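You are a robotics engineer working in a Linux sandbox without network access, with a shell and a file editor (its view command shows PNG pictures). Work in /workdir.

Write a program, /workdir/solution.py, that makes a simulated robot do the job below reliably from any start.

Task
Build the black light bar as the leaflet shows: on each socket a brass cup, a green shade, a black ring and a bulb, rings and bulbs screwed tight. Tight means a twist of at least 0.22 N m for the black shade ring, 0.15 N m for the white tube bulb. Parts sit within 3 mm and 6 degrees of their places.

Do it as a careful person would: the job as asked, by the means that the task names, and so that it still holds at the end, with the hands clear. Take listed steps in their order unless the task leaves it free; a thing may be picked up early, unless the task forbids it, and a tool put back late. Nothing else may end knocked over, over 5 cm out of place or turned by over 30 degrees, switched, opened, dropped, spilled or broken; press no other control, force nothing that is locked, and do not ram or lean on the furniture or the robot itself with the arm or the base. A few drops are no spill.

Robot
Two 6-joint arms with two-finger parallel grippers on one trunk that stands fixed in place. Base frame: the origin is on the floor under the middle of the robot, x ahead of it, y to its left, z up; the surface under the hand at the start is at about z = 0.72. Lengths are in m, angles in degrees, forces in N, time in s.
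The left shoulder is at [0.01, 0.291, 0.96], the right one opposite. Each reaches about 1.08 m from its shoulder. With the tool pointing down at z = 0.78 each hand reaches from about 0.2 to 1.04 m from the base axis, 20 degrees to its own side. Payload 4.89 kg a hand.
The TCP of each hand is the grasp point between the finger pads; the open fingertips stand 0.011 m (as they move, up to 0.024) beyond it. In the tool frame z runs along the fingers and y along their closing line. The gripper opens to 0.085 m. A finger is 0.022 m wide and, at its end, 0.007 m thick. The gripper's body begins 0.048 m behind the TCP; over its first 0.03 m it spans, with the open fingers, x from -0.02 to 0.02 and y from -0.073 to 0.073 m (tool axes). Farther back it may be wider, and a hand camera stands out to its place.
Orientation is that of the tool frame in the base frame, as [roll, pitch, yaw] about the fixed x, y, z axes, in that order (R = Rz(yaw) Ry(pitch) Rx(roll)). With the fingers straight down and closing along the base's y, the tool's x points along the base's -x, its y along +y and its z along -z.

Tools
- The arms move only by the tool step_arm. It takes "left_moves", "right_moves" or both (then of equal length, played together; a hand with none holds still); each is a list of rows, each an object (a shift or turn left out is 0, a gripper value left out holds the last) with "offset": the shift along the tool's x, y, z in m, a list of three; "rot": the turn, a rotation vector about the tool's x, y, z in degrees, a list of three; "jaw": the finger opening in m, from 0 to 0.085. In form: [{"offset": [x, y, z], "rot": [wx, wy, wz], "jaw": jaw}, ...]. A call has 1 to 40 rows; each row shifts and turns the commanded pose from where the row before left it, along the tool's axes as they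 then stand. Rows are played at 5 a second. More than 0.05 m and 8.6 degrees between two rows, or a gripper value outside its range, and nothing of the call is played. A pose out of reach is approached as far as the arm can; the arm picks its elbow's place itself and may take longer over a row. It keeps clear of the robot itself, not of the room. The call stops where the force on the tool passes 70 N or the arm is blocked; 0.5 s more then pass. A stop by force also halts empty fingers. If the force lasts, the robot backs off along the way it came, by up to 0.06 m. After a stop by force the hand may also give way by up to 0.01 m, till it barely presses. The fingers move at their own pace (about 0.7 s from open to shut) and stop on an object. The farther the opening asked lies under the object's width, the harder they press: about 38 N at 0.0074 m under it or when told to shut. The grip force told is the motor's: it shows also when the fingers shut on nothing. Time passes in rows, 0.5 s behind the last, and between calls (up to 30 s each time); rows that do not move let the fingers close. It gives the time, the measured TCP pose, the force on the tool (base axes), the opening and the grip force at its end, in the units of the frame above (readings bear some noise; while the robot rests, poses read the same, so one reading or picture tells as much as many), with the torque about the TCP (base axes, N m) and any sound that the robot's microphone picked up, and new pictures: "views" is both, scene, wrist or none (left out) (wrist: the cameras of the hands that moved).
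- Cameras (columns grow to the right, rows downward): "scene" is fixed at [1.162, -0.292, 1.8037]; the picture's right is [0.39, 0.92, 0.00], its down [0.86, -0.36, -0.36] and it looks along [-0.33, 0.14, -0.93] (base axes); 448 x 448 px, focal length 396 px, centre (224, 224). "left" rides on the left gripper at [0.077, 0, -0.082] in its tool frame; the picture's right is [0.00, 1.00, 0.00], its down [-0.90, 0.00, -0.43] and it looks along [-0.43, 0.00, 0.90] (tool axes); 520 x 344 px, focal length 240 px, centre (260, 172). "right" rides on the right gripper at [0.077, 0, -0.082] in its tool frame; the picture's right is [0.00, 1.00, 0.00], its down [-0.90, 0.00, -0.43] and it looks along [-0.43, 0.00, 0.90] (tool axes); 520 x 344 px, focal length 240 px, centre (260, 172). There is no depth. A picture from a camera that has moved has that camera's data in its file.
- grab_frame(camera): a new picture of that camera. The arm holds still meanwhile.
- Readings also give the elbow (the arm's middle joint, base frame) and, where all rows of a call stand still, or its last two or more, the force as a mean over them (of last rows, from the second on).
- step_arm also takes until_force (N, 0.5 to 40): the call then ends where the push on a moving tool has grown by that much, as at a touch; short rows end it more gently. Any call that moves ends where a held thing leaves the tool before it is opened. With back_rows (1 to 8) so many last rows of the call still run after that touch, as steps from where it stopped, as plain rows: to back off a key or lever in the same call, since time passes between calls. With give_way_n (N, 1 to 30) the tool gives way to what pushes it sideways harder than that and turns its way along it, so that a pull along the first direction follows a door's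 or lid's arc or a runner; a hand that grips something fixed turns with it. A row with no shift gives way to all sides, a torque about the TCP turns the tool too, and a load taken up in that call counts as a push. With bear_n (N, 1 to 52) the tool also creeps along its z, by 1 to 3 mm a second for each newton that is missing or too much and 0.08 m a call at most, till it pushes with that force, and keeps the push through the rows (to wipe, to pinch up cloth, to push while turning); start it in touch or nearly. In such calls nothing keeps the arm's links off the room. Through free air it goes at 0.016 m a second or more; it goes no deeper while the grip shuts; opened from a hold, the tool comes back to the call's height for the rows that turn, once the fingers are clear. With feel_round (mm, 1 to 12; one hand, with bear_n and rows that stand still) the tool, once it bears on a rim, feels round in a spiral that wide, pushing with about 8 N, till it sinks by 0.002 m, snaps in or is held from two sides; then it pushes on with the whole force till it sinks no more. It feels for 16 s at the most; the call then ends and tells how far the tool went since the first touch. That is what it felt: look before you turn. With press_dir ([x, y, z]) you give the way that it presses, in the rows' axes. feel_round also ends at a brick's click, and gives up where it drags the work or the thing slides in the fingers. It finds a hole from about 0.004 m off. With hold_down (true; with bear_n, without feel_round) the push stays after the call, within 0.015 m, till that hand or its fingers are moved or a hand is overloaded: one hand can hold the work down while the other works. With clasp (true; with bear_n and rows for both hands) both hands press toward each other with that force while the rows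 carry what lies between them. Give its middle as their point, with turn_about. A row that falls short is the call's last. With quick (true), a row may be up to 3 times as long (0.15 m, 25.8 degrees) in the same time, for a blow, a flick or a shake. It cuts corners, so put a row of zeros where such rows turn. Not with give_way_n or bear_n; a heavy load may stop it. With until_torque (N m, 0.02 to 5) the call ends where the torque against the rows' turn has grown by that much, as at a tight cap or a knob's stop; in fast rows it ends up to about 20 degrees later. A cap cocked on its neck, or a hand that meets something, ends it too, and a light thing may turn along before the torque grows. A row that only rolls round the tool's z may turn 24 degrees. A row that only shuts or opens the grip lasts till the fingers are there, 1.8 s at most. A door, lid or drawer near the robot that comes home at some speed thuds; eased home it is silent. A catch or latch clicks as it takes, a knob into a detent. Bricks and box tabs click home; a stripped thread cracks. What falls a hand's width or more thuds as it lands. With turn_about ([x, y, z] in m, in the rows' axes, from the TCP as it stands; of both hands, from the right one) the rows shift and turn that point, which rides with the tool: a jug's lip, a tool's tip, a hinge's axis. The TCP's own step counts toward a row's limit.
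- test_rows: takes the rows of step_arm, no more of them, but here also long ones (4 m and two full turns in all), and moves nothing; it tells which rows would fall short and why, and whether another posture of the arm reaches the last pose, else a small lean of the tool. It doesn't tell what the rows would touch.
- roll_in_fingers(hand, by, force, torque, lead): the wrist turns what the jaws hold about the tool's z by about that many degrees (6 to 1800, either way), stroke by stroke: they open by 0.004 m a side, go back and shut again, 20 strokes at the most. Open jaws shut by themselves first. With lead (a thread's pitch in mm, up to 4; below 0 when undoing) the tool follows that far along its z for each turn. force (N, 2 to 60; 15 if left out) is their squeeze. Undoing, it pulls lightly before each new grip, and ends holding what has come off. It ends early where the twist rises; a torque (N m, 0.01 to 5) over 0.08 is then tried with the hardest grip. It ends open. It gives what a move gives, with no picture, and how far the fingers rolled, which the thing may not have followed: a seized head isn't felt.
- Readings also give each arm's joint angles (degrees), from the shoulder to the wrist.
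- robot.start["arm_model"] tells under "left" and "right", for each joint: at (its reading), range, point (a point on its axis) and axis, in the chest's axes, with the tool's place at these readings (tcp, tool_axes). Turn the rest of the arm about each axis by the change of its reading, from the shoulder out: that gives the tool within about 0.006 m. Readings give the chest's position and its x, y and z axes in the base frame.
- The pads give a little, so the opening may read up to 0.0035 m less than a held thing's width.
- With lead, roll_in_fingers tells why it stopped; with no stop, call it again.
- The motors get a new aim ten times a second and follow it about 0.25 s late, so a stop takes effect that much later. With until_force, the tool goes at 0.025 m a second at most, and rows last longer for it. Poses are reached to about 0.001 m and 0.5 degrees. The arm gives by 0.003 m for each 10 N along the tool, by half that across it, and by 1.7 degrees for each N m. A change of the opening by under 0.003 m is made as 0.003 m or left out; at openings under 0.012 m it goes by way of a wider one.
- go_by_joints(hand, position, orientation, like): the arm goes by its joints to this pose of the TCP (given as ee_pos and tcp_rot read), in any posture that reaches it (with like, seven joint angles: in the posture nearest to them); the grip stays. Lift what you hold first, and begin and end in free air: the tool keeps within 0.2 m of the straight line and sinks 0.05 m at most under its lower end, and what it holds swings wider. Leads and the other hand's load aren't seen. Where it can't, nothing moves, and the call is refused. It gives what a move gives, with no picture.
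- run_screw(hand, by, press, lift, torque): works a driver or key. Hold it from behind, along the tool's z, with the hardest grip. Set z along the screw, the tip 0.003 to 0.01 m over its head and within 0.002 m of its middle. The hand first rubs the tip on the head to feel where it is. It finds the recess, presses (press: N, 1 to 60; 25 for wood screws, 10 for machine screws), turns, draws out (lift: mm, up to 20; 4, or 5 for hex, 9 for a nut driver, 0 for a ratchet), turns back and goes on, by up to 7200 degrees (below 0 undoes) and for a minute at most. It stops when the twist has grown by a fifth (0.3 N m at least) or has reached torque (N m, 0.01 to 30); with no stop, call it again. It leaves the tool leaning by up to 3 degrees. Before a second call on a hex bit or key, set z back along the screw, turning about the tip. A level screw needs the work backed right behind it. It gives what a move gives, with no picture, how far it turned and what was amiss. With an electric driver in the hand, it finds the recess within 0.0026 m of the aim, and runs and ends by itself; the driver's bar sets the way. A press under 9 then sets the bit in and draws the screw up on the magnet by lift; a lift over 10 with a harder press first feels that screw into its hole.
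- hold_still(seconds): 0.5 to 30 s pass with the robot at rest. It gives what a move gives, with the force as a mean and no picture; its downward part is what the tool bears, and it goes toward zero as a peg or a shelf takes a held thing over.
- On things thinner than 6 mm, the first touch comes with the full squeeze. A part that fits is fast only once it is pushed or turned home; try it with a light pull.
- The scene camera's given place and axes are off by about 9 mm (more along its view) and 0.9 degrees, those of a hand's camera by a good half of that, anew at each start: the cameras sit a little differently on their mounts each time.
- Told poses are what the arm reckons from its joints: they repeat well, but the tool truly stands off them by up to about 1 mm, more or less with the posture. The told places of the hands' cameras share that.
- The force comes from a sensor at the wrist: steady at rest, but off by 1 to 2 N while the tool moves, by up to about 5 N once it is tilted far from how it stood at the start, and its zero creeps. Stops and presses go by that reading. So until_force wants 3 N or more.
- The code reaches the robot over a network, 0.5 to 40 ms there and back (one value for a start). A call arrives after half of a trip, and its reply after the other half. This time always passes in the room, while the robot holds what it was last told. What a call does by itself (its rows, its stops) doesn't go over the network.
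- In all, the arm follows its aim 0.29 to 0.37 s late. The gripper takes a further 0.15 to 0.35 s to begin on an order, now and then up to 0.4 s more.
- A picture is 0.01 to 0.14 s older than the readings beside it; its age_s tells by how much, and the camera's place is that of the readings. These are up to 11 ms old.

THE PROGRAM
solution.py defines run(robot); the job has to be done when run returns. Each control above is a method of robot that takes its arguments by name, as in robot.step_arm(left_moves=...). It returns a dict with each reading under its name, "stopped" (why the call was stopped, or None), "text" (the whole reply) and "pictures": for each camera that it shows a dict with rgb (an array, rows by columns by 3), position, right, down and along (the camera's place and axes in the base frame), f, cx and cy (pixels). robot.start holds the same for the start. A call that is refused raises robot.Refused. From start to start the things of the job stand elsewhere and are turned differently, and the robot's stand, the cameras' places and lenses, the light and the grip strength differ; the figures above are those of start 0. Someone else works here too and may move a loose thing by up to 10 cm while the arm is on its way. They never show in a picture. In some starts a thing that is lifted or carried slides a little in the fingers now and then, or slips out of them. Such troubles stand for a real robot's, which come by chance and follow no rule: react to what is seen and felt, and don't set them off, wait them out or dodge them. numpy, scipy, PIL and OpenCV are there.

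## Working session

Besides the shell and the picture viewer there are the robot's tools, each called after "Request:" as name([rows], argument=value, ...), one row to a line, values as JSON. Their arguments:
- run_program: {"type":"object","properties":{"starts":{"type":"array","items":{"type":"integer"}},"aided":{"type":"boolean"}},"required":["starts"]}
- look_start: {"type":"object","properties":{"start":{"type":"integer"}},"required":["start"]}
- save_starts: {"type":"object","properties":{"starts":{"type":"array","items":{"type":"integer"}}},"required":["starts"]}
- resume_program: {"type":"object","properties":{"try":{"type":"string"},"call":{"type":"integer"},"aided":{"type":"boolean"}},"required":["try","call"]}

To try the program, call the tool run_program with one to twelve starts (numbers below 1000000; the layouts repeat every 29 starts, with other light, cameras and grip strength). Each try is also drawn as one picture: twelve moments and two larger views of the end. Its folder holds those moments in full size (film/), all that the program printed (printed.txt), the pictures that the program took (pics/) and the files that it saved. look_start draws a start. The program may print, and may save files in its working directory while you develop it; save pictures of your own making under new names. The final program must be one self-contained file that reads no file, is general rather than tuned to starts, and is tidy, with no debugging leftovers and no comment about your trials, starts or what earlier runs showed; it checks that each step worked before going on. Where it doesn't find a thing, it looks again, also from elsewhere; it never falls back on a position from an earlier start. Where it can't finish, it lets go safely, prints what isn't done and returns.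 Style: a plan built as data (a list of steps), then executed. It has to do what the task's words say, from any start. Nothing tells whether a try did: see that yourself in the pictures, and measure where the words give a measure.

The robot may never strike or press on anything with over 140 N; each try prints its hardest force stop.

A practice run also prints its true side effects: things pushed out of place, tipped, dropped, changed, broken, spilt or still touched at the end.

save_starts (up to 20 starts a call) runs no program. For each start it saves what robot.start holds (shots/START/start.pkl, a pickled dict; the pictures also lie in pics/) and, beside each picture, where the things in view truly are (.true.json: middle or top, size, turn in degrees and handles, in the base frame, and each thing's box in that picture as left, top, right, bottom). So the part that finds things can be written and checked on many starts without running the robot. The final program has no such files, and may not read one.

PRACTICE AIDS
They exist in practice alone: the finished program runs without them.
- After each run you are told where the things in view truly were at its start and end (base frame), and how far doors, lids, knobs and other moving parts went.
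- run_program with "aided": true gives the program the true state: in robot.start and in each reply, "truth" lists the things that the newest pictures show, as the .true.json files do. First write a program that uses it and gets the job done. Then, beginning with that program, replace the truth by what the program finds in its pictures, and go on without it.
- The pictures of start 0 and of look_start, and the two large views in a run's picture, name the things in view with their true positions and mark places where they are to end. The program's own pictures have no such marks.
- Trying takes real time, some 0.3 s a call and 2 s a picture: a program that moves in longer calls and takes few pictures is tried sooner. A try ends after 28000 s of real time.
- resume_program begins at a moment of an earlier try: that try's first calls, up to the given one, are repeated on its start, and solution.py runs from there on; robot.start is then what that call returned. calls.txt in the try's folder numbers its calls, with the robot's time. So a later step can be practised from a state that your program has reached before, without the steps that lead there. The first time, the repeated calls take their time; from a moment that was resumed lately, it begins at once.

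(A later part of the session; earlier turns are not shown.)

```bash
cd /workdir && ls && wc -l src/*.py hooks/*.py && cat src/a_shapes.py src/b_arm.py
```

```text
ba0.py
build.py
data
geo.py
hooks
m_left.npy
m_right.npy
mont.py
pics
plot.py
prof.py
prog.py
runs
shots
solution.py
src
start0
t1.py
t2.py
t3.py
tab.py
tplan.py
v
world.py
x
  271 src/a_shapes.py
  218 src/b_arm.py
  314 src/c_plan.py
  221 src/d_vision.py
  167 src/e_hand.py
  302 src/f_survey.py
  214 src/g_job.py
   63 hooks/dev.py
   14 hooks/park.py
 1784 total
"""Build the three-light bar: on every socket a cup, a shade, a ring and a bulb.

The scene camera gives the lay of the bench. The hand cameras, calibrated on the
sockets, give exact places. Grasps and paths are chosen against a model of the
room, parts are seated by feel, and every step is checked before the next.
Lengths are in metres, angles in degrees, poses are 4x4 matrices in the base frame.
"""

from copy import copy
from dataclasses import dataclass
from itertools import combinations, islice, permutations, product
from typing import NamedTuple

import cv2
import numpy as np
from scipy.spatial.transform import Rotation

X, Y, Z = np.eye(3)
TABLE = 0.72
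SOCKETS = (-0.15, 0.0, 0.15)
SOCKET_TOP = 0.074
BLOCK_HOLES = (-0.085, 0.0, 0.085)


class Trouble(Exception):
    """A step did not go as planned."""


# --------------------------------------------------------------------------- poses

def unit(vectors):
    return vectors / np.maximum(np.linalg.norm(vectors, axis=-1, keepdims=True), 1e-12)


def frame(axes=np.eye(3), origin=(0.0, 0.0, 0.0)):
    axes, origin = np.asarray(axes, float), np.asarray(origin, float)
    pose = np.zeros(np.broadcast_shapes(axes.shape[:-2], origin.shape[:-1]) + (4, 4))
    pose[..., :3, :3], pose[..., :3, 3], pose[..., 3, 3] = axes, origin, 1.0
    return pose


def shift(offset):
    return frame(origin=offset)


def turn(axis, degrees):
    return frame(Rotation.from_rotvec(np.multiply.outer(np.radians(degrees), axis)).as_matrix())


def place(pose, points):
    """Points given in the pose's frame, in the outer frame."""
    return np.asarray(points) @ pose[:3, :3].T + pose[:3, 3]


def local(pose, points):
    """Points given in the outer frame, in the pose's frame."""
    return (np.asarray(points) - pose[:3, 3]) @ pose[:3, :3]


def angle(a, b):
    return np.degrees(np.arccos(np.clip(unit(a) @ unit(b), -1.0, 1.0)))


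def swing(a, b):
    """The shortest turn that takes direction a to direction b."""
    return turn(unit(np.cross(a, b)), angle(a, b))


def about(point, motion):
    return shift(point) @ motion @ shift(-np.asarray(point))


def gap(a, b):
    """Distance and angle between two poses."""
    turned = Rotation.from_matrix(a[:3, :3].T @ b[:3, :3]).magnitude()
    return np.linalg.norm(a[:3, 3] - b[:3, 3]), np.degrees(turned)


# -------------------------------------------------------------------------- shapes

# How the inner side of an edge differs from its outer side, as weights on log(r, g, b).
BRIGHT = np.array([1.0, 1.0, 1.0]) / 3
DARK = -BRIGHT
WARM = np.array([0.6, 0.0, -0.6])
EITHER = np.zeros(3)


class Edges(NamedTuple):
    """Points on edges, with the edge's run, its outer side and its colour step."""
    points: np.ndarray
    runs: np.ndarray
    outs: np.ndarray
    cues: np.ndarray

    @staticmethod
    def join(pieces):
        return Edges(*(np.concatenate([np.broadcast_to(p[i], p[0].shape) for p in pieces]) for i in range(4)))

    def only(self, which):
        return Edges(*(column[which] for column in self))


def spokes(angles):
    return np.stack([np.cos(angles), np.sin(angles), np.zeros_like(angles)], -1)


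def circle_edges(radius, height, side, cue):
    radial = spokes(np.linspace(0, 2 * np.pi, 48, endpoint=False))
    return radius * radial + height * Z, np.cross(Z, radial), side * radial, cue


class Lathe:
    """A solid of revolution about z; outer runs up its outside, inner back down its inside."""

    CELL = 0.0005

    def __init__(self, outer, inner, cue, circles=(), at=(0, 0, 0)):
        self.outer, self.cue, self.at = np.array(outer, float), cue, np.array(at, float)
        self.circles = [circle_edges(*circle) for circle in circles]
        section = np.array(list(outer) + list(inner), float)
        self.corner = np.array([-0.02, section[:, 1].min() - 0.03])
        size = np.ceil((section.max(0) + 0.03 - self.corner) / self.CELL).astype(int)
        section[section[:, 0] == 0, 0] = self.corner[0]
        solid = np.zeros(size[::-1], np.uint8)
        cv2.fillPoly(solid, [np.rint((section - self.corner) / self.CELL).astype(np.int32)], 1)
        outside, inside = (cv2.distanceTransform(m, cv2.DIST_L2, cv2.DIST_MASK_PRECISE) for m in (1 - solid, solid))
        self.field = (outside - np.maximum(inside - 1, 0)).T * self.CELL

    def distance(self, points):
        points = points - self.at
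        cell = (np.stack([np.hypot(points[..., 0], points[..., 1]), points[..., 2]], -1) - self.corner) / self.CELL
        inside = np.clip(cell, 0, np.array(self.field.shape) - 1)
        index = np.rint(inside).astype(int)
        near, beyond = self.field[index[..., 0], index[..., 1]], np.linalg.norm(cell - inside, axis=-1) * self.CELL
        return np.where(beyond > 0, np.hypot(near + beyond * 0.8, beyond * 0.6), near)

    def edges(self, eye):
        eye = eye - self.at
        runs = np.diff(self.outer, axis=0)
        normals = np.vstack([(0, -1), unit(runs[:, ::-1] * (1, -1)), (0, 1)])
        pieces = list(self.circles)
        for (radius, height), below, above in zip(self.outer, normals, normals[1:]):
            if below[0] * above[1] > below[1] * above[0]:
                points, along, radial, _ = circle_edges(radius, height, 1, self.cue)
                faces = [n[0] * radial + n[1] * Z for n in (below, above)]
                front = [((eye - points) * face).sum(1) > 0 for face in faces]
                rim = front[0] != front[1]
                pieces.append((points[rim], along[rim], (faces[0] + faces[1])[rim], self.cue))
        bearing, away = np.arctan2(eye[1], eye[0]), max(np.hypot(eye[0], eye[1]), 1e-9)
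        for start, run, (out, up) in zip(self.outer, runs, normals[1:]):
            cosine = (start[0] - up / out * (eye[2] - start[1])) / away
            if abs(cosine) < 1:
                count = int(np.hypot(*run) / 0.003) + 1
                rings = start + run * ((np.arange(count) + 0.5) / count)[:, None]
                for radial in spokes(bearing + np.arccos(cosine) * np.array([1, -1])):
                    pieces.append((rings[:, :1] * radial + rings[:, 1:] * Z, run[0] * radial + run[1] * Z,
                                   out * radial + up * Z, self.cue))
        edges = Edges.join(pieces)
        return edges._replace(points=edges.points + self.at)


class Box:
    """A box; its edges are its outline as seen from the eye, and the circles on its top."""

    def __init__(self, half, pose, cue=None, holes=()):
        self.half, self.pose, self.cue, self.holes = np.array(half, float), pose, cue, holes

    def distance(self, points):
        over = np.abs(local(self.pose, points)) - self.half
        return np.linalg.norm(np.maximum(over, 0), axis=-1) + np.minimum(over.max(-1), 0)

    def edges(self, eye):
        eye, axes = local(self.pose, eye), np.eye(3)
        pieces = [(np.zeros((0, 3)), X, X, EITHER)]
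        for run in range(3 if self.cue is not None else 0):
            a, b = axes[run - 1], axes[run - 2]
            along = np.arange(-self.half[run] + 0.006, self.half[run] - 0.005, 0.01)[:, None] * axes[run]
            for one, two in ((a, b), (a, -b), (-a, b), (-a, -b)):
                corner = (one + two) * self.half
                if ((eye - corner) @ one > 0) != ((eye - corner) @ two > 0):
                    pieces.append((corner + along, axes[run], one + two, self.cue))
        for centre, radius in self.holes:
            points, along, radial, cue = circle_edges(radius, self.half[2], 1, DARK)
            pieces.append(((points + centre)[::3], along[::3], radial[::3], cue))
        points, runs, outs, cues = Edges.join(pieces)
        return Edges(place(self.pose, points), runs @ self.pose[:3, :3].T, outs @ self.pose[:3, :3].T, cues)


def socket_shape(offset):
    return Lathe([(0.0185, 0.025), (0.0187, 0.072), (0.018, SOCKET_TOP)],
                 [(0.014, SOCKET_TOP), (0.014, 0.052), (0, 0.052), (0, 0.025)],
                 BRIGHT, [(0.014, SOCKET_TOP, -1, BRIGHT)], at=(offset, 0, 0))


class Kind(NamedTuple):
    """A sort of thing: its solids, its middle's height, its reach from there, its search grid."""
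    solids: list
    middle: float
    size: float
    grid: float
    turn_step: float


KINDS = {
    "cup": Kind([Lathe([(0.027, 0), (0.027, 0.0245), (0.0256, 0.026)], [(0.0197, 0.026), (0.0197, 0)],
                       WARM, [(0.0197, 0.026, -1, BRIGHT)])], 0.013, 0.031, 0.0035, 15),
    "shade": Kind([Lathe([(0.038, 0), (0.051, 0.008), (0.060, 0.02), (0.0625, 0.03), (0.0625, 0.044)],
                         [(0.0596, 0.044), (0.0596, 0.031), (0.057, 0.021), (0.049, 0.01), (0.037, 0.003),
                          (0.02, 0.003), (0.02, 0)],
                         EITHER, [(0.0596, 0.044, 1, BRIGHT), (0.02, 0.002, -1, BRIGHT)])], 0.022, 0.067, 0.007, 15),
    "ring": Kind([Lathe([(0.027, 0), (0.027, 0.016)], [(0.019, 0.016), (0.019, 0)],
                        DARK, [(0.019, 0.016, -1, EITHER)])], 0.008, 0.029, 0.0035, 15),
    "bulb": Kind([Lathe([(0.011, 0), (0.013, 0.003), (0.013, 0.024), (0.0138, 0.028), (0.0225, 0.045),
                         (0.0225, 0.087), (0.016, 0.098), (0.008, 0.103)], [(0, 0.103), (0, 0)],
                        BRIGHT)], 0.0515, 0.054, 0.007, 18),
    "bar": Kind([Box((0.21, 0.05, 0.0125), shift((0, 0, 0.0125)))] + [socket_shape(s) for s in SOCKETS],
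                0.037, 0.22, 0.008, 4),
    "socket": Kind([socket_shape(0)], 0.05, 0.032, 0.0035, 360),
    "block": Kind([Box((0.125, 0.03, 0.012), shift((0, 0, 0.012)), WARM, [((h, 0, 0), 0.014) for h in BLOCK_HOLES])],
                  0.012, 0.13, 0.01, 6),
    "leaflet": Kind([Box((0.21, 0.151, 0.002), shift((0, -0.022, 0.133)) @ turn(X, 60.6), BRIGHT),
                     Box((0.21, 0.096, 0.002), shift((0, 0, 0.002))),
                     Box((0.14, 0.04, 0.08), shift((0, 0.05, 0.08)))], 0.133, 0.27, 0.016, 6),
}


@dataclass(eq=False)
class Thing:
    """A thing in the room. Its pose is at the middle of its foot, with z along its axis."""
    kind: str
    pose: np.ndarray
    socket: int = None

    @property
    def axis(self):
        return self.pose[:3, 2]

    @property
    def middle(self):
        return place(self.pose, KINDS[self.kind].middle * Z)

    def distance(self, points):
        points = local(self.pose, points)
        return np.min([solid.distance(points) for solid in KINDS[self.kind].solids], axis=0)

    def edges(self, eye):
        """The edges that show from the eye, their outs square to the line of sight."""
        points, runs, outs, cues = Edges.join([s.edges(local(self.pose, eye)) for s in KINDS[self.kind].solids])
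        points, runs, outs = place(self.pose, points), runs @ self.pose[:3, :3].T, outs @ self.pose[:3, :3].T
        across = unit(np.cross(runs, points - eye))
        return Edges(points, runs, across * np.sign((across * outs).sum(1))[:, None], cues)

    def balls(self):
        """Centres and radii of balls that cover a part."""
        if self.kind == "bulb":
            heights, radii = np.array([(0.012, 0.015), (0.032, 0.018), (0.05, 0.023), (0.066, 0.023), (0.081, 0.024)]).T
            return place(self.pose, heights[:, None] * Z), radii
        bands = {"cup": [(0.021, 0.006, 0.008), (0.021, 0.02, 0.008)], "ring": [(0.021, 0.008, 0.009)],
                 "shade": [(0.032, 0.009, 0.011), (0.048, 0.019, 0.012), (0.054, 0.036, 0.011)]}[self.kind]
        radial = spokes(np.linspace(0, 2 * np.pi, 14, endpoint=False))
        centres = np.concatenate([r * radial + h * Z for r, h, _ in bands])
        return place(self.pose, centres), np.repeat([b[2] for b in bands], len(radial))


def lying(kind):
    """The pose of a part that lies on its side on the table, with its middle over the origin."""
    height, tilt = {"bulb": (0.022, 93), "cup": (0.027, 90), "ring": (0.027, 90)}[kind]
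    return shift((0, 0, TABLE + height)) @ turn(Y, tilt) @ shift(-KINDS[kind].middle * Z)


STANDING = shift(TABLE * Z)


# ----------------------------------------------------------------------- arm model

def finger_tip(jaw):
    """How far the fingertips stand beyond the TCP at this opening."""
    return np.sqrt(0.0571 ** 2 - (jaw / 2 - 0.005) ** 2) - 0.0325


def hand_balls(jaw):
    """Balls that cover the hand, in the tool frame: x, y, z, radius and the room that each needs."""
    face, tip = jaw / 2, finger_tip(jaw)
    finger = [(x, face + 0.0037, tip - back, 0.0037, 0.0012) for x in (-0.008, 0, 0.008) for back in (0.003, 0.011)]
    finger += [(x, face + 0.007, tip - 0.019, 0.0075, 0.0015) for x in (-0.005, 0.005)]
    finger += [(0, face + 0.011, tip - 0.033, 0.013, 0.002), (0, face + 0.015, tip - 0.05, 0.018, 0.0012),
               (0, 0.036 + 0.2 * jaw, -0.064, 0.021, 0.005), (0, 0.02, -0.069, 0.021, 0.002),
               (0, 0.038, -0.088, 0.026, 0.006)]
    body = [(0, 0, z, 0.042, 0.008) for z in (-0.105, -0.135, -0.17, -0.205)]
    camera = [(0.077, 0, -0.092, 0.028, 0.006), (0.05, 0, -0.11, 0.018, 0.006)]
    return np.array(finger + [(x, -y, z, r, m) for x, y, z, r, m in finger] + body + camera)


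class Arm:
    """Kinematics of one arm, elbow up. The left arm is the mirror image of the right one."""

    UPPER, FORE, INSET, LINK, REACH = 0.425, 0.392, 0.134, 0.1, 0.242
    LOW = np.array([-60, -80, 8, -40, 22, -171])
    HIGH = np.array([100, 100, 156, 235, 158, 171])
    PARKED = np.array([-30.0, -28.0, 120.0, 92.0, 90.0, -30.0])

    def __init__(self, side, base):
        self.side, self.base = side, np.array(base, float)
        self.mirror = np.array([1.0, -1.0 if side == "left" else 1.0, 1.0])

    def joints(self, poses):
        """Joint angles for tool poses; nan where a pose is out of reach."""
        axes = poses[..., :3, :3] * np.outer(self.mirror, self.mirror)
        x, z = axes[..., 0], axes[..., 2]
        wrist = (poses[..., :3, 3] - self.base) * self.mirror - self.REACH * z
        with np.errstate(invalid="ignore"):
            q1 = np.arctan2(wrist[..., 1], wrist[..., 0]) - np.arcsin(self.INSET / np.hypot(wrist[..., 0], wrist[..., 1]))
            ahead = spokes(q1)
            inward = np.cross(Z, ahead)
            link = unit(np.cross(z, inward))
            end = wrist - self.LINK * link
            out, up = (end * ahead).sum(-1), end[..., 2]
            q3 = np.arccos((out ** 2 + up ** 2 - self.UPPER ** 2 - self.FORE ** 2) / (2 * self.UPPER * self.FORE))
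            q2 = np.arctan2(out, up) - np.arctan2(self.FORE * np.sin(q3), self.UPPER + self.FORE * np.cos(q3))
            q4 = q2 + q3 + np.arctan2(link[..., 2], (link * ahead).sum(-1))
            q5 = np.arccos((z * inward).sum(-1))
            q6 = np.arctan2((np.cross(x, link) * z).sum(-1), -(link * x).sum(-1))
        return np.degrees(np.stack([q1, q2, q3, q4, q5, q6], -1))

    def skeleton(self, joints):
        """Tool poses, and the elbow, the forearm's end, the arm's inward side and the wrist link."""
        q1, q2, q3, q4, q5, q6 = (np.radians(joints[..., i, None]) for i in range(6))
        ahead = spokes(q1[..., 0])
        inward = np.cross(Z, ahead)
        elbow = self.UPPER * (np.sin(q2) * ahead + np.cos(q2) * Z)
        end = elbow + self.FORE * (np.sin(q2 + q3) * ahead + np.cos(q2 + q3) * Z)
        link = np.cos(q4 - q2 - q3) * ahead + np.sin(q4 - q2 - q3) * Z
        z = np.cos(q5) * inward + np.sin(q5) * np.cross(inward, link)
        x = -np.cos(q6) * link - np.sin(q6) * np.cross(z, link)
        tcp = end + self.INSET * inward + self.LINK * link + self.REACH * z
        m = self.mirror
        axes = np.stack([x, np.cross(z, x), z], -1) * np.outer(m, m)
        return frame(axes, self.base + tcp * m), self.base + elbow * m, self.base + end * m, inward * m, link * m

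    def tool(self, joints):
        return self.skeleton(joints)[0]

    def in_range(self, joints):
        return ((joints >= self.LOW) & (joints <= self.HIGH)).all(-1)

    def balls(self, joints, hand):
        """Centres of balls that cover arm and hand, their radii with the room they need, and the hand's room to its arm."""
        tool, elbow, end, inward, link = self.skeleton(joints)
        wrist = end + self.INSET * inward
        arm = [(self.base + (elbow - self.base) * t + 0.138 * inward, 0.054) for t in (0.4, 0.55, 0.7, 0.85)]
        arm += [(elbow + inward * v, 0.059) for v in (0.02, 0.085, 0.15)]
        arm += [(elbow + (end - elbow) * t + 0.007 * inward, 0.044) for t in np.arange(0.14, 0.9, 0.12)]
        arm += [(end + inward * v, 0.048) for v in (-0.013, 0.04, 0.09)]
        arm += [(wrist + link * d, 0.047) for d in (-0.015, 0.045, 0.1)]
        arm += [(wrist + link * self.LINK - 0.02 * tool[..., :3, 2], 0.046)]
        carried = np.einsum("...ij,nj->...ni", tool[..., :3, :3], hand[:, :3]) + tool[..., None, :3, 3]
        links = np.stack([centre for centre, _ in arm], -2)
        radii = np.array([radius for _, radius in arm])
        large = hand[:, 3] > 0.01
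        apart = np.linalg.norm(carried[..., large, None, :] - links[..., None, :15, :], axis=-1)
        own = (apart - hand[large, 3, None] - radii[:15]).min((-1, -2)) - 0.02
        return np.concatenate([links, carried], -2), np.r_[radii + 0.005, hand[:, 3] + hand[:, 4]], own


class Room:
    """What is known of the room: the things on the table, the places to keep out of, and spots of bare table."""

    def __init__(self, arms):
        self.arms = arms
        self.things, self.bounds, self.spots = [], [], np.zeros((0, 3))
        self.stand = [Box((0.15, 0.7, 0.4), shift((0.06, 0, 0.41))), Box((0.07, 0.04, 0.6), shift((0.03, 0, 1.4)))]
        self.idle = {a.side: [b.balls(b.PARKED, hand_balls(0.085))[:2] for b in arms if b is not a][0] for a in arms}

    def all(self, kind):
        return [thing for thing in self.things if thing.kind == kind]

    def loose(self, kind):
        return [thing for thing in self.all(kind) if thing.socket is None]

    def on(self, socket, kind):
        return next((thing for thing in self.all(kind) if thing.socket == socket), None)

    @property
    def bar(self):
        return self.all("bar")[0]

    def seat(self, socket, height):
        """The upright pose on a socket's axis, this high over the table."""
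        return self.bar.pose @ shift((SOCKETS[socket], 0, height))

    def move_bar(self, pose):
        """Put the bar somewhere else, with all that is on it."""
        motion = pose @ np.linalg.inv(self.bar.pose)
        for thing in self.things:
            if thing.kind == "bar" or thing.socket is not None:
                thing.pose = motion @ thing.pose

    def space(self, centres, radii, without=()):
        """The room left around balls, as far as 0.03 m."""
        room = np.minimum(centres[..., 2] - TABLE - radii, 0.03)
        radii = np.broadcast_to(radii, room.shape)
        for box in self.bounds:
            room = np.minimum(room, box.distance(centres) - radii)
        for thing in self.things:
            if thing not in without:
                near = np.abs(centres - thing.middle).max(-1) < KINDS[thing.kind].size + radii + 0.03
                if near.any():
                    room[near] = np.minimum(room[near], thing.distance(centres[near]) - radii[near])
        return room

    def clearance(self, arm, joints, hand, without=()):
        """The least room around an arm in each of these postures; below zero where it would touch."""
        centres, radii, own = arm.balls(joints, hand)
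        room = self.space(centres, radii, without).min(-1)
        bulky = radii > 0.03
        centres, radii = centres[..., bulky, :], radii[bulky]
        for box in self.stand:
            room = np.minimum(room, (box.distance(centres) - radii).min(-1))
        others, other_radii = self.idle[arm.side]
        others, other_radii = others[other_radii > 0.03], other_radii[other_radii > 0.03]
        squares = (centres ** 2).sum(-1)[..., None] + (others ** 2).sum(-1) - 2 * centres @ others.T
        apart = np.sqrt(np.maximum(squares, 0)) - radii[:, None] - other_radii
        return np.minimum(np.minimum(room, own), apart.min((-1, -2)) - 0.01)

    def strain(self, arm, tracks, hand, without=()):
        """How awkward it is to pass through each row of tool poses; infinite where it can't be done."""
        joints = arm.joints(tracks)
        cost = np.full(len(tracks), np.inf)
        room = np.where(arm.in_range(joints).all(-1), 1.0, -1.0)
        for stage in range(tracks.shape[1]):
            able = room > 0
            if able.any():
                room[able] = np.minimum(room[able], self.clearance(arm, joints[able, stage], hand, without))
        able = room > 0
        q = joints[able]
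        posture = (np.maximum(35 - q[..., 2], 0) / 25 + np.maximum(q[..., 2] - 140, 0) / 25
                   + np.maximum(np.abs(q[..., 4] - 90) - 35, 0) / 25 + (np.abs(q[..., 5]) / 170) ** 2 * 0.4)
        cost[able] = posture.max(-1) + self.tightness(arm, q, hand, without)
        return cost

    def tightness(self, arm, joints, hand, without):
        """A cost that grows as anything but the table comes near the arm or the hand."""
        if not len(joints):
            return 0.0
        centres, radii, own = arm.balls(joints[:, 0], hand)
        room = self.space(centres, radii, without)
        by_table = (radii < 0.02) & (np.abs(room - (centres[..., 2] - TABLE - radii)) < 1e-9)
        wanted = np.where(radii > 0.03, 0.03, 0.008)
        return 2 * (np.maximum(1 - np.where(by_table, 1, room) / wanted, 0) ** 2).max(-1)

    def passable(self, arm, start, end, hand, without):
        """Whether the straight way in joint space keeps clear, with room to spare away from its ends."""
        way = np.linspace(start, end, int(np.abs(end - start).max() / 1.5) + 3)
        room = self.clearance(arm, way, hand, without)
        travel = np.linalg.norm(np.diff(arm.tool(way)[:, :3, 3], axis=0), axis=1)
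        gone = np.r_[0, np.cumsum(travel)]
        need = np.minimum(np.minimum(room[0] + 0.1 * gone, room[-1] + 0.1 * (gone[-1] - gone)) - 0.002, 0.012)
        return bool((room >= need).all())

    def route(self, arm, start, end, hand, without=()):
        """Joint postures that lead from start to end, by the lowest free way that is found."""
        def stops(joints):
            tool = arm.tool(joints)
            home = unit((arm.base - tool[:3, 3]) * (1, 1, 0))
            moves = [(up, back) for up in (0.025, 0.05, 0.08, 0.12, 0.18, 0.26) for back in (0, 0.04, 0.1, 0.2)]
            vias = arm.joints(shift([up * Z + back * home for up, back in moves]) @ tool)
            costs = np.array([up + 0.7 * back for up, back in moves])[arm.in_range(vias)]
            vias = vias[arm.in_range(vias)]
            roomy = self.clearance(arm, vias, hand, without) > 0.011 if len(vias) else []
            return [(0.0, joints)] + list(zip(costs[roomy], vias[roomy]))

        known = {}

        def free(a, b):
            key = (a.tobytes(), b.tobytes())
            if key not in known:
                known[key] = a is b or self.passable(arm, a, b, hand, without)
            return known[key]

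        if free(start, end):
            return [start, end]
        pairs = sorted(((c + d, a, b) for c, a in stops(start) for d, b in stops(end)), key=lambda pair: pair[0])
        upright = [np.array([q1, -5, 85, 80, 90, (start[5] + end[5]) / 2]) for q1 in ((start[0] + end[0]) / 2, 10)]
        for middle in [[]] + [[via] for via in upright]:
            for _, a, b in pairs:
                way = [start, a, *middle, b, end]
                if free(start, a) and free(b, end) and all(free(p, q) for p, q in zip(way, way[1:])):
                    return way
        raise Trouble(f"no free way for the {arm.side} arm")
```

```bash
cd /workdir && cat src/c_plan.py
```

```text
# ------------------------------------------------------------------ grasp planning

class Part(NamedTuple):
    """How a part is held and where it ends. Heights are those of its foot over the table."""
    width: float        # across the grip
    set_down: float     # where it comes to rest when put on its socket
    home: float         # where it is when the job is done
    pitch: float = 0.0  # of its thread, in mm
    twist: float = 0.0  # that it is tightened with, in N m


PARTS = {
    "cup": Part(0.054, 0.025, 0.025),
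    "shade": Part(0.005, 0.051, 0.051),
    "ring": Part(0.0545, 0.063, 0.054, 3.0, 0.42),
    "bulb": Part(0.045, 0.0625, 0.0525, 3.6, 0.32),
}
SCREWING = {"ring": 0.0075, "bulb": 0.054}   # the fingertips' height over the part's foot
BULB_BASE = 0.026                            # the width of a bulb's screw base
GRIP_SLACK = 0.0038                          # how far the opening may differ from the width of what it holds
STROKE_START = -60                           # the wrist's roll where screwing begins
STAGING = 2.5                                # what a stop on the table is reckoned to cost
HOVER = 0.085
SPINS = turn(Z, np.arange(0, 360, 6.0))


class Grasp(NamedTuple):
    """The tool's pose in a part's frame, the width that it holds, its opening on the way, and its cost."""
    pose: np.ndarray
    width: float
    opening: float
    cost: float

    @property
    def sets(self):
        """Whether a part that is held so can be set on a socket."""
        return self.pose[2, 2] < -0.4 and self.width != BULB_BASE


def grip_pose(width, pitch, height, depth, side=0.0):
    """The tool, pitched about its closing line, with its fingertips this far past a point of the part."""
    return shift((0, side, height)) @ turn(Y, 180 + pitch) @ shift((depth - finger_tip(width)) * Z)


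def grasps(kind, pose):
    """The ways to hold a part that rests in this pose, best first, each good at any spin about its axis."""
    part, upright, found = PARTS[kind], pose[2, 2] > 0.8, []

    def add(cost, *grip, width=part.width):
        held = grip_pose(width, *grip)
        found.append(Grasp(held, width, width + 0.0155, cost))
        if kind != "shade":
            found.append(Grasp(held, width, width + 0.008, cost + 0.6))

    if kind == "shade":
        for pitch, side in product((0, -12, 12, -24, 24), (0.061, -0.061)):
            add(abs(pitch) / 20, pitch, 0.037, 0.009, side)
    elif upright and kind == "bulb":
        for pitch in (0, -15, 15, -30, 30, -45, 45, 55):
            add(abs(pitch) / 50, pitch, 0.074, 0.012)
    elif upright:
        for pitch in range(-42, 43, 7):
            lean, depth = np.radians(abs(pitch)), 0.0075 if abs(pitch) > 25 else 0.014 if kind == "cup" else 0.009
            tips = 0.0052 if kind == "cup" else 0.0032
            add((pitch / 25) ** 2 + abs(pitch) / 50, pitch, tips + depth * np.cos(lean) + 0.011 * np.sin(lean), depth)
    else:
        pitches = (36, 43, 50, 57, 64, 72, 81, 90, 102, 114, 124, 133, 142)
        for pitch, sign, depth in product(pitches, (1, -1), (0.011, 0.0045)):
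            cost = 0.3 * (sign < 0) + 0.8 * (depth < 0.01)
            if kind == "bulb":
                add(cost, sign * pitch, 0.068, depth)
                add(cost + 0.3, sign * pitch, 0.056, depth)
                add(cost + 2.0, sign * pitch, 0.013, depth, width=BULB_BASE)
            else:
                add(cost, sign * pitch, KINDS[kind].middle, depth)
    return sorted(found, key=lambda grasp: grasp.cost)


def way_out(tools):
    """The steepest way up that keeps a part between the fingers."""
    closing = tools[..., :3, 1]
    return unit(Z - closing * closing[..., 2:])


def table_tracks(tools):
    """Tool poses on the way between a part on the table and the hover over it."""
    return np.stack([shift(way_out(tools) * rise) @ tools for rise in (0, 0.02, 0.045, HOVER)], 1)


def socket_tracks(kind, tools):
    """Tool poses on the way between a part set down on its socket and the hover over it."""
    top = SOCKET_TOP - PARTS[kind].set_down + 0.015
    return np.stack([shift(rise * Z) @ tools for rise in (0, top / 2, top)], 1)


def release_opening(kind):
    return PARTS[kind].width + 0.009


class Move(NamedTuple):
    """One carry: who takes what how, and where the tool is at the pick and at the set-down."""
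    cost: float
    arm: Arm
    thing: Thing
    grasp: Grasp
    pick: np.ndarray
    drop: np.ndarray
    socket: int = None


def cheapest(moves):
    return min((move for move in moves if move and np.isfinite(move.cost)), key=lambda move: move.cost, default=None)


class Planner:
    """Chooses carries and screwing postures that are in reach and clear of everything."""

    def __init__(self, room):
        self.room = room

    def picks(self, arm, poses, grasp, without):
        """For each pose of a part on the table: the cost of taking it with this grasp, and the tool's pose."""
        tools = poses[:, None] @ SPINS @ grasp.pose
        cost = np.where((tools[..., 2, 2] < -0.5) & (np.abs(tools[..., 2, 1]) < 0.62), 5 * tools[..., 2, 1] ** 2, np.inf)
        able = np.isfinite(cost)
        cost[able] += self.room.strain(arm, table_tracks(tools[able]), hand_balls(grasp.opening), without)
        best = np.arange(len(poses)), cost.argmin(1)
        return cost[best] + grasp.cost, tools[best]

    def pick(self, arm, thing, grasp):
        cost, tools = self.picks(arm, thing.pose[None], grasp, (thing,))
        return cost[0], tools[0]

    def set_on(self, arm, thing, hold, socket, like=None):
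        """The cost and the tool's pose for setting a part on a socket, the tool being at hold in the part's frame."""
        tools = self.room.seat(socket, PARTS[thing.kind].set_down) @ SPINS @ hold
        cost = self.room.strain(arm, socket_tracks(thing.kind, tools), hand_balls(release_opening(thing.kind)), (thing,))
        if like is not None:
            cost += np.array([gap(like, tool)[1] for tool in tools]) / 60
        return cost.min(), tools[cost.argmin()]

    def direct(self, thing, socket, arms):
        """The best single carry of a part to a socket, or None."""
        best = None
        for grasp in grasps(thing.kind, thing.pose):
            if best and grasp.cost > best.cost:
                break
            for arm in arms if grasp.sets else ():
                taking, pick = self.pick(arm, thing, grasp)
                if np.isfinite(taking):
                    setting, drop = self.set_on(arm, thing, grasp.pose, socket)
                    best = cheapest([best, Move(taking + setting, arm, thing, grasp, pick, drop, socket)])
        return best

    def free_spots(self, thing, count=40):
        """Open places on the table, well apart from each other."""
        spots, others = self.room.spots, [other for other in self.room.things + self.room.bounds if other is not thing]
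        room = np.min([other.distance(spots + (TABLE + 0.015) * Z) for other in others], axis=0)
        chosen = []
        for index in np.argsort(-room):
            if room[index] > KINDS[thing.kind].size + 0.01 and len(chosen) < count:
                if all(np.linalg.norm(spots[index] - spot) > 0.055 for spot in chosen):
                    chosen.append(spots[index])
        return np.reshape(chosen, (-1, 3))

    def aside(self, thing, socket, arms, later=None):
        """The best carry of a part to another place on the table, from where it can later go to the socket."""
        spots, yaws = self.free_spots(thing), turn(Z, np.arange(0, 360, 20.0))
        motions = shift(spots)[:, None] @ yaws @ shift(-thing.middle * (1, 1, 0))
        onward = np.zeros(motions.shape[:2])
        if socket is not None:
            rests = motions[:, :1 if thing.axis[2] > 0.8 else None] @ thing.pose
            onward = onward + (later or self).onward(thing, rests.reshape(-1, 4, 4), socket).reshape(rests.shape[:2])
        motions, onward = motions[np.isfinite(onward)], onward[np.isfinite(onward)]
        moves = []
        for arm in arms:
            ways = [(*self.pick(arm, thing, grasp), grasp) for grasp in grasps(thing.kind, thing.pose)]
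            for taking, pick, grasp in sorted(ways, key=lambda way: way[0])[:8]:
                if np.isfinite(taking) and len(motions):
                    drops = motions @ pick
                    cost = onward + self.room.strain(arm, table_tracks(drops), hand_balls(grasp.opening), (thing,))
                    cost += np.linalg.norm(drops[:, :3, 3] - pick[:3, 3], axis=1)
                    moves.append(Move(STAGING + taking + cost.min(), arm, thing, grasp, pick, drops[cost.argmin()]))
        return cheapest(moves)

    def onward(self, thing, rests, socket):
        """What it would cost to bring a part from each of these resting poses to a socket."""
        cost = np.full(len(rests), np.inf)
        for arm in self.room.arms if len(rests) else ():
            ways = [(self.set_on(arm, thing, grasp.pose, socket)[0], grasp) for grasp in grasps(thing.kind, rests[0])
                    if grasp.sets and grasp.cost < 0.7]
            for setting, grasp in sorted(ways, key=lambda way: way[0] + way[1].cost)[:4]:
                if np.isfinite(setting):
                    cost = np.minimum(cost, setting + self.picks(arm, rests, grasp, (thing,))[0])
        return cost

    def next_move(self, kind, socket):
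        """The next carry that brings a part of this kind nearer to the socket, with the other sockets in mind."""
        arms, parts = self.room.arms, self.room.loose(kind)
        later = [other for other in range(len(SOCKETS)) if other != socket and not self.room.on(other, kind)]
        moves = {(part, goal): self.direct(part, goal, arms) for part in parts for goal in [socket] + later}
        cost = {key: min(move.cost, 2 * STAGING) if move else 2 * STAGING for key, move in moves.items()}
        orders = [order for order in permutations(parts) if order and moves[order[0], socket]]
        order = min(orders, key=lambda order: sum(cost[key] for key in zip(order, [socket] + later)), default=None)
        move = order and moves[order[0], socket]
        if not move or move.cost > STAGING + 1:
            move = cheapest([move] + [self.aside(part, socket, arms) for part in parts])
        if not move:
            move = cheapest(self.aside(other, None, arms) for other in self.room.things
                            if other.kind in PARTS and other.socket is None
                            and any(0 < np.linalg.norm(other.middle - part.middle) < 0.12 for part in parts))
        if not move:
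            raise Trouble(f"no {kind} can be reached")
        return move

    def early_move(self):
        """A carry that takes a part from where the shades, once they are on, would bar the way to it; or None."""
        room = copy(self.room)
        room.things = [thing for thing in room.things if thing.kind != "shade"]
        room.things += [Thing("shade", room.seat(socket, PARTS["shade"].home), socket) for socket in range(len(SOCKETS))]
        later, parts = Planner(room), room.loose("ring") + room.loose("bulb")
        for part in parts:
            cost = np.inf
            for grasp, arm in product(grasps(part.kind, part.pose), room.arms):
                if cost > STAGING:
                    cost = min(cost, later.picks(arm, part.pose[None], grasp, parts)[0][0] - grasp.cost / 2)
            move = self.aside(part, 1, room.arms, later) if cost > STAGING else None
            if move and move.cost < cost + 2 * STAGING:
                return move
        return None

    def over_socket(self, thing, arms):
        """The arm and the tool's pose for screwing a part: along its axis, or leaning a little to gain reach."""
        part, options = PARTS[thing.kind], []
        for arm in arms:
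            hand = hand_balls(part.width + 0.008)
            tool = self.room.seat(thing.socket, part.set_down) @ grip_pose(part.width, 0, SCREWING[thing.kind], 0)
            outward = unit((tool[:3, 3] - arm.base) * (1, 1, 0))
            for lean in (0, 1.5, 3, 4.5, 6):
                tools = about(tool[:3, 3], turn(np.cross(outward, Z), lean)) @ tool @ SPINS
                tracks = np.stack([shift(rise * Z) @ tools for rise in (part.home - part.set_down, 0, 0.035)], 1)
                joints = arm.joints(tracks)
                if arm.in_range(joints).all(-1).any():
                    roll = joints[:, 0, 5]
                    cost = self.room.strain(arm, tracks[np.abs(roll) < 130], hand, (thing,)).max()
                    options.append((cost + lean / 2, arm, tools[np.abs(roll - STROKE_START).argmin()]))
        cost, arm, tool = min(options, key=lambda option: option[0], default=(np.inf, None, None))
        if not np.isfinite(cost):
            raise Trouble(f"the {thing.kind} on socket {thing.socket + 1} can't be reached from above")
        return arm, tool

    def kept(self, move, before):
        """The same carry for a part that has turned out to be a little off its former pose, or None if it won't do."""
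        thing, hand = move.thing, hand_balls(move.grasp.opening)
        pick = thing.pose @ np.linalg.inv(before) @ move.pick
        strain = self.room.strain(move.arm, table_tracks(pick[None]), hand, (thing,))[0]
        return move._replace(pick=pick) if strain < move.cost + 0.5 else None

    def set_down(self, arm, thing, grasp):
        """The tool's pose for laying a held part on the table, near to where it is now."""
        rests = yawed(thing.kind, lying(thing.kind))[::2] if thing.kind == "bulb" else STANDING[None]
        rests = (shift(self.free_spots(thing))[:, None] @ rests).reshape(-1, 4, 4)
        cost, tools = self.picks(arm, rests, grasp, (thing,))
        cost += 3 * np.linalg.norm(rests[:, :3, 3] - thing.middle, axis=1)
        if not np.isfinite(cost).any():
            raise Trouble(f"there is no place to put the {thing.kind} down")
        return tools[cost.argmin()]

    def viewpoints(self, hand, target, distance):
        """Tool poses, well clear of everything, from which a hand's camera looks at a point; and their costs."""
        leans = np.array([turn(Y, 180 + pitch) @ turn(X, roll) for pitch in (-20, 0, 20, 40) for roll in (-20, 0, 20)])
        tools = (SPINS[::3, None] @ leans).reshape(-1, 4, 4)
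        tools = shift(target - tools[:, :3, :3] @ place(hand.camera, distance * Z)) @ tools
        tools = tools[(tools @ hand.camera)[:, 2, 2] < -0.72]
        cost = self.room.strain(hand.arm, tools[:, None], hand.balls())
        tools, cost = tools[np.isfinite(cost)], cost[np.isfinite(cost)]
        roomy = self.room.clearance(hand.arm, hand.arm.joints(tools), hand.balls()) > 0.029
        return tools[roomy], cost[roomy]

    def vantage(self, hands, target):
        """The hand and the tool's pose that give the easiest view of a point from above, or None."""
        views = [(cost + (tool @ hand.camera)[2, 2], hand, tool)
                 for hand in hands for tool, cost in zip(*self.viewpoints(hand, target, 0.3))]
        return min(views, key=lambda view: view[0])[1:] if views else None

    def calibration_views(self, hand):
        """Tool poses that show the sockets from directions as different as may be."""
        tools, cost = self.viewpoints(hand, self.room.bar.middle + 0.02 * Z, 0.29)
        tops = np.array([self.room.seat(socket, SOCKET_TOP + 0.003)[:3, 3] for socket in range(len(SOCKETS))])
        cost += [3 * (~hand.sight(tool).shows(tops, self.room.all("leaflet"))).sum() for tool in tools]
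        chosen, novelty = [], np.full(len(tools), 90.0)
        while len(chosen) < min(6, len(tools)):
            chosen.append(tools[(np.sqrt(novelty) - cost).argmax()])
            novelty = np.minimum(novelty, [gap(chosen[-1], tool)[1] for tool in tools])
        return sorted(chosen, key=lambda tool: hand.arm.joints(tool)[5])

    def socket_view(self, hand, hover, socket):
        """A pose near the hover from which the camera sees the socket past the part in the hand."""
        rim = place(self.room.seat(socket, SOCKET_TOP), 0.019 * spokes(np.arange(12) * np.pi / 6))
        offsets = np.array([away * way + up * Z for away in (0.03, 0.06, 0.09) for up in (0.01, 0.04, 0.07)
                            for way in spokes(np.arange(8) * np.pi / 4)])
        tools = shift(offsets) @ hover
        joints = hand.arm.joints(tools)
        able = hand.arm.in_range(joints)
        able[able] = self.room.clearance(hand.arm, joints[able], hand.balls(), (hand.held,)) > 0.008
        others = [thing for thing in self.room.things if thing is not hand.held and thing.kind != "bar"]

        def merit(index):
            held = Thing(hand.held.kind, tools[index] @ np.linalg.inv(hand.hold))
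            return hand.sight(tools[index]).shows(rim, others + [held], 0.002).mean() - 2 * np.linalg.norm(offsets[index])

        return tools[max(np.flatnonzero(able), key=merit)] if able.any() else hover
```

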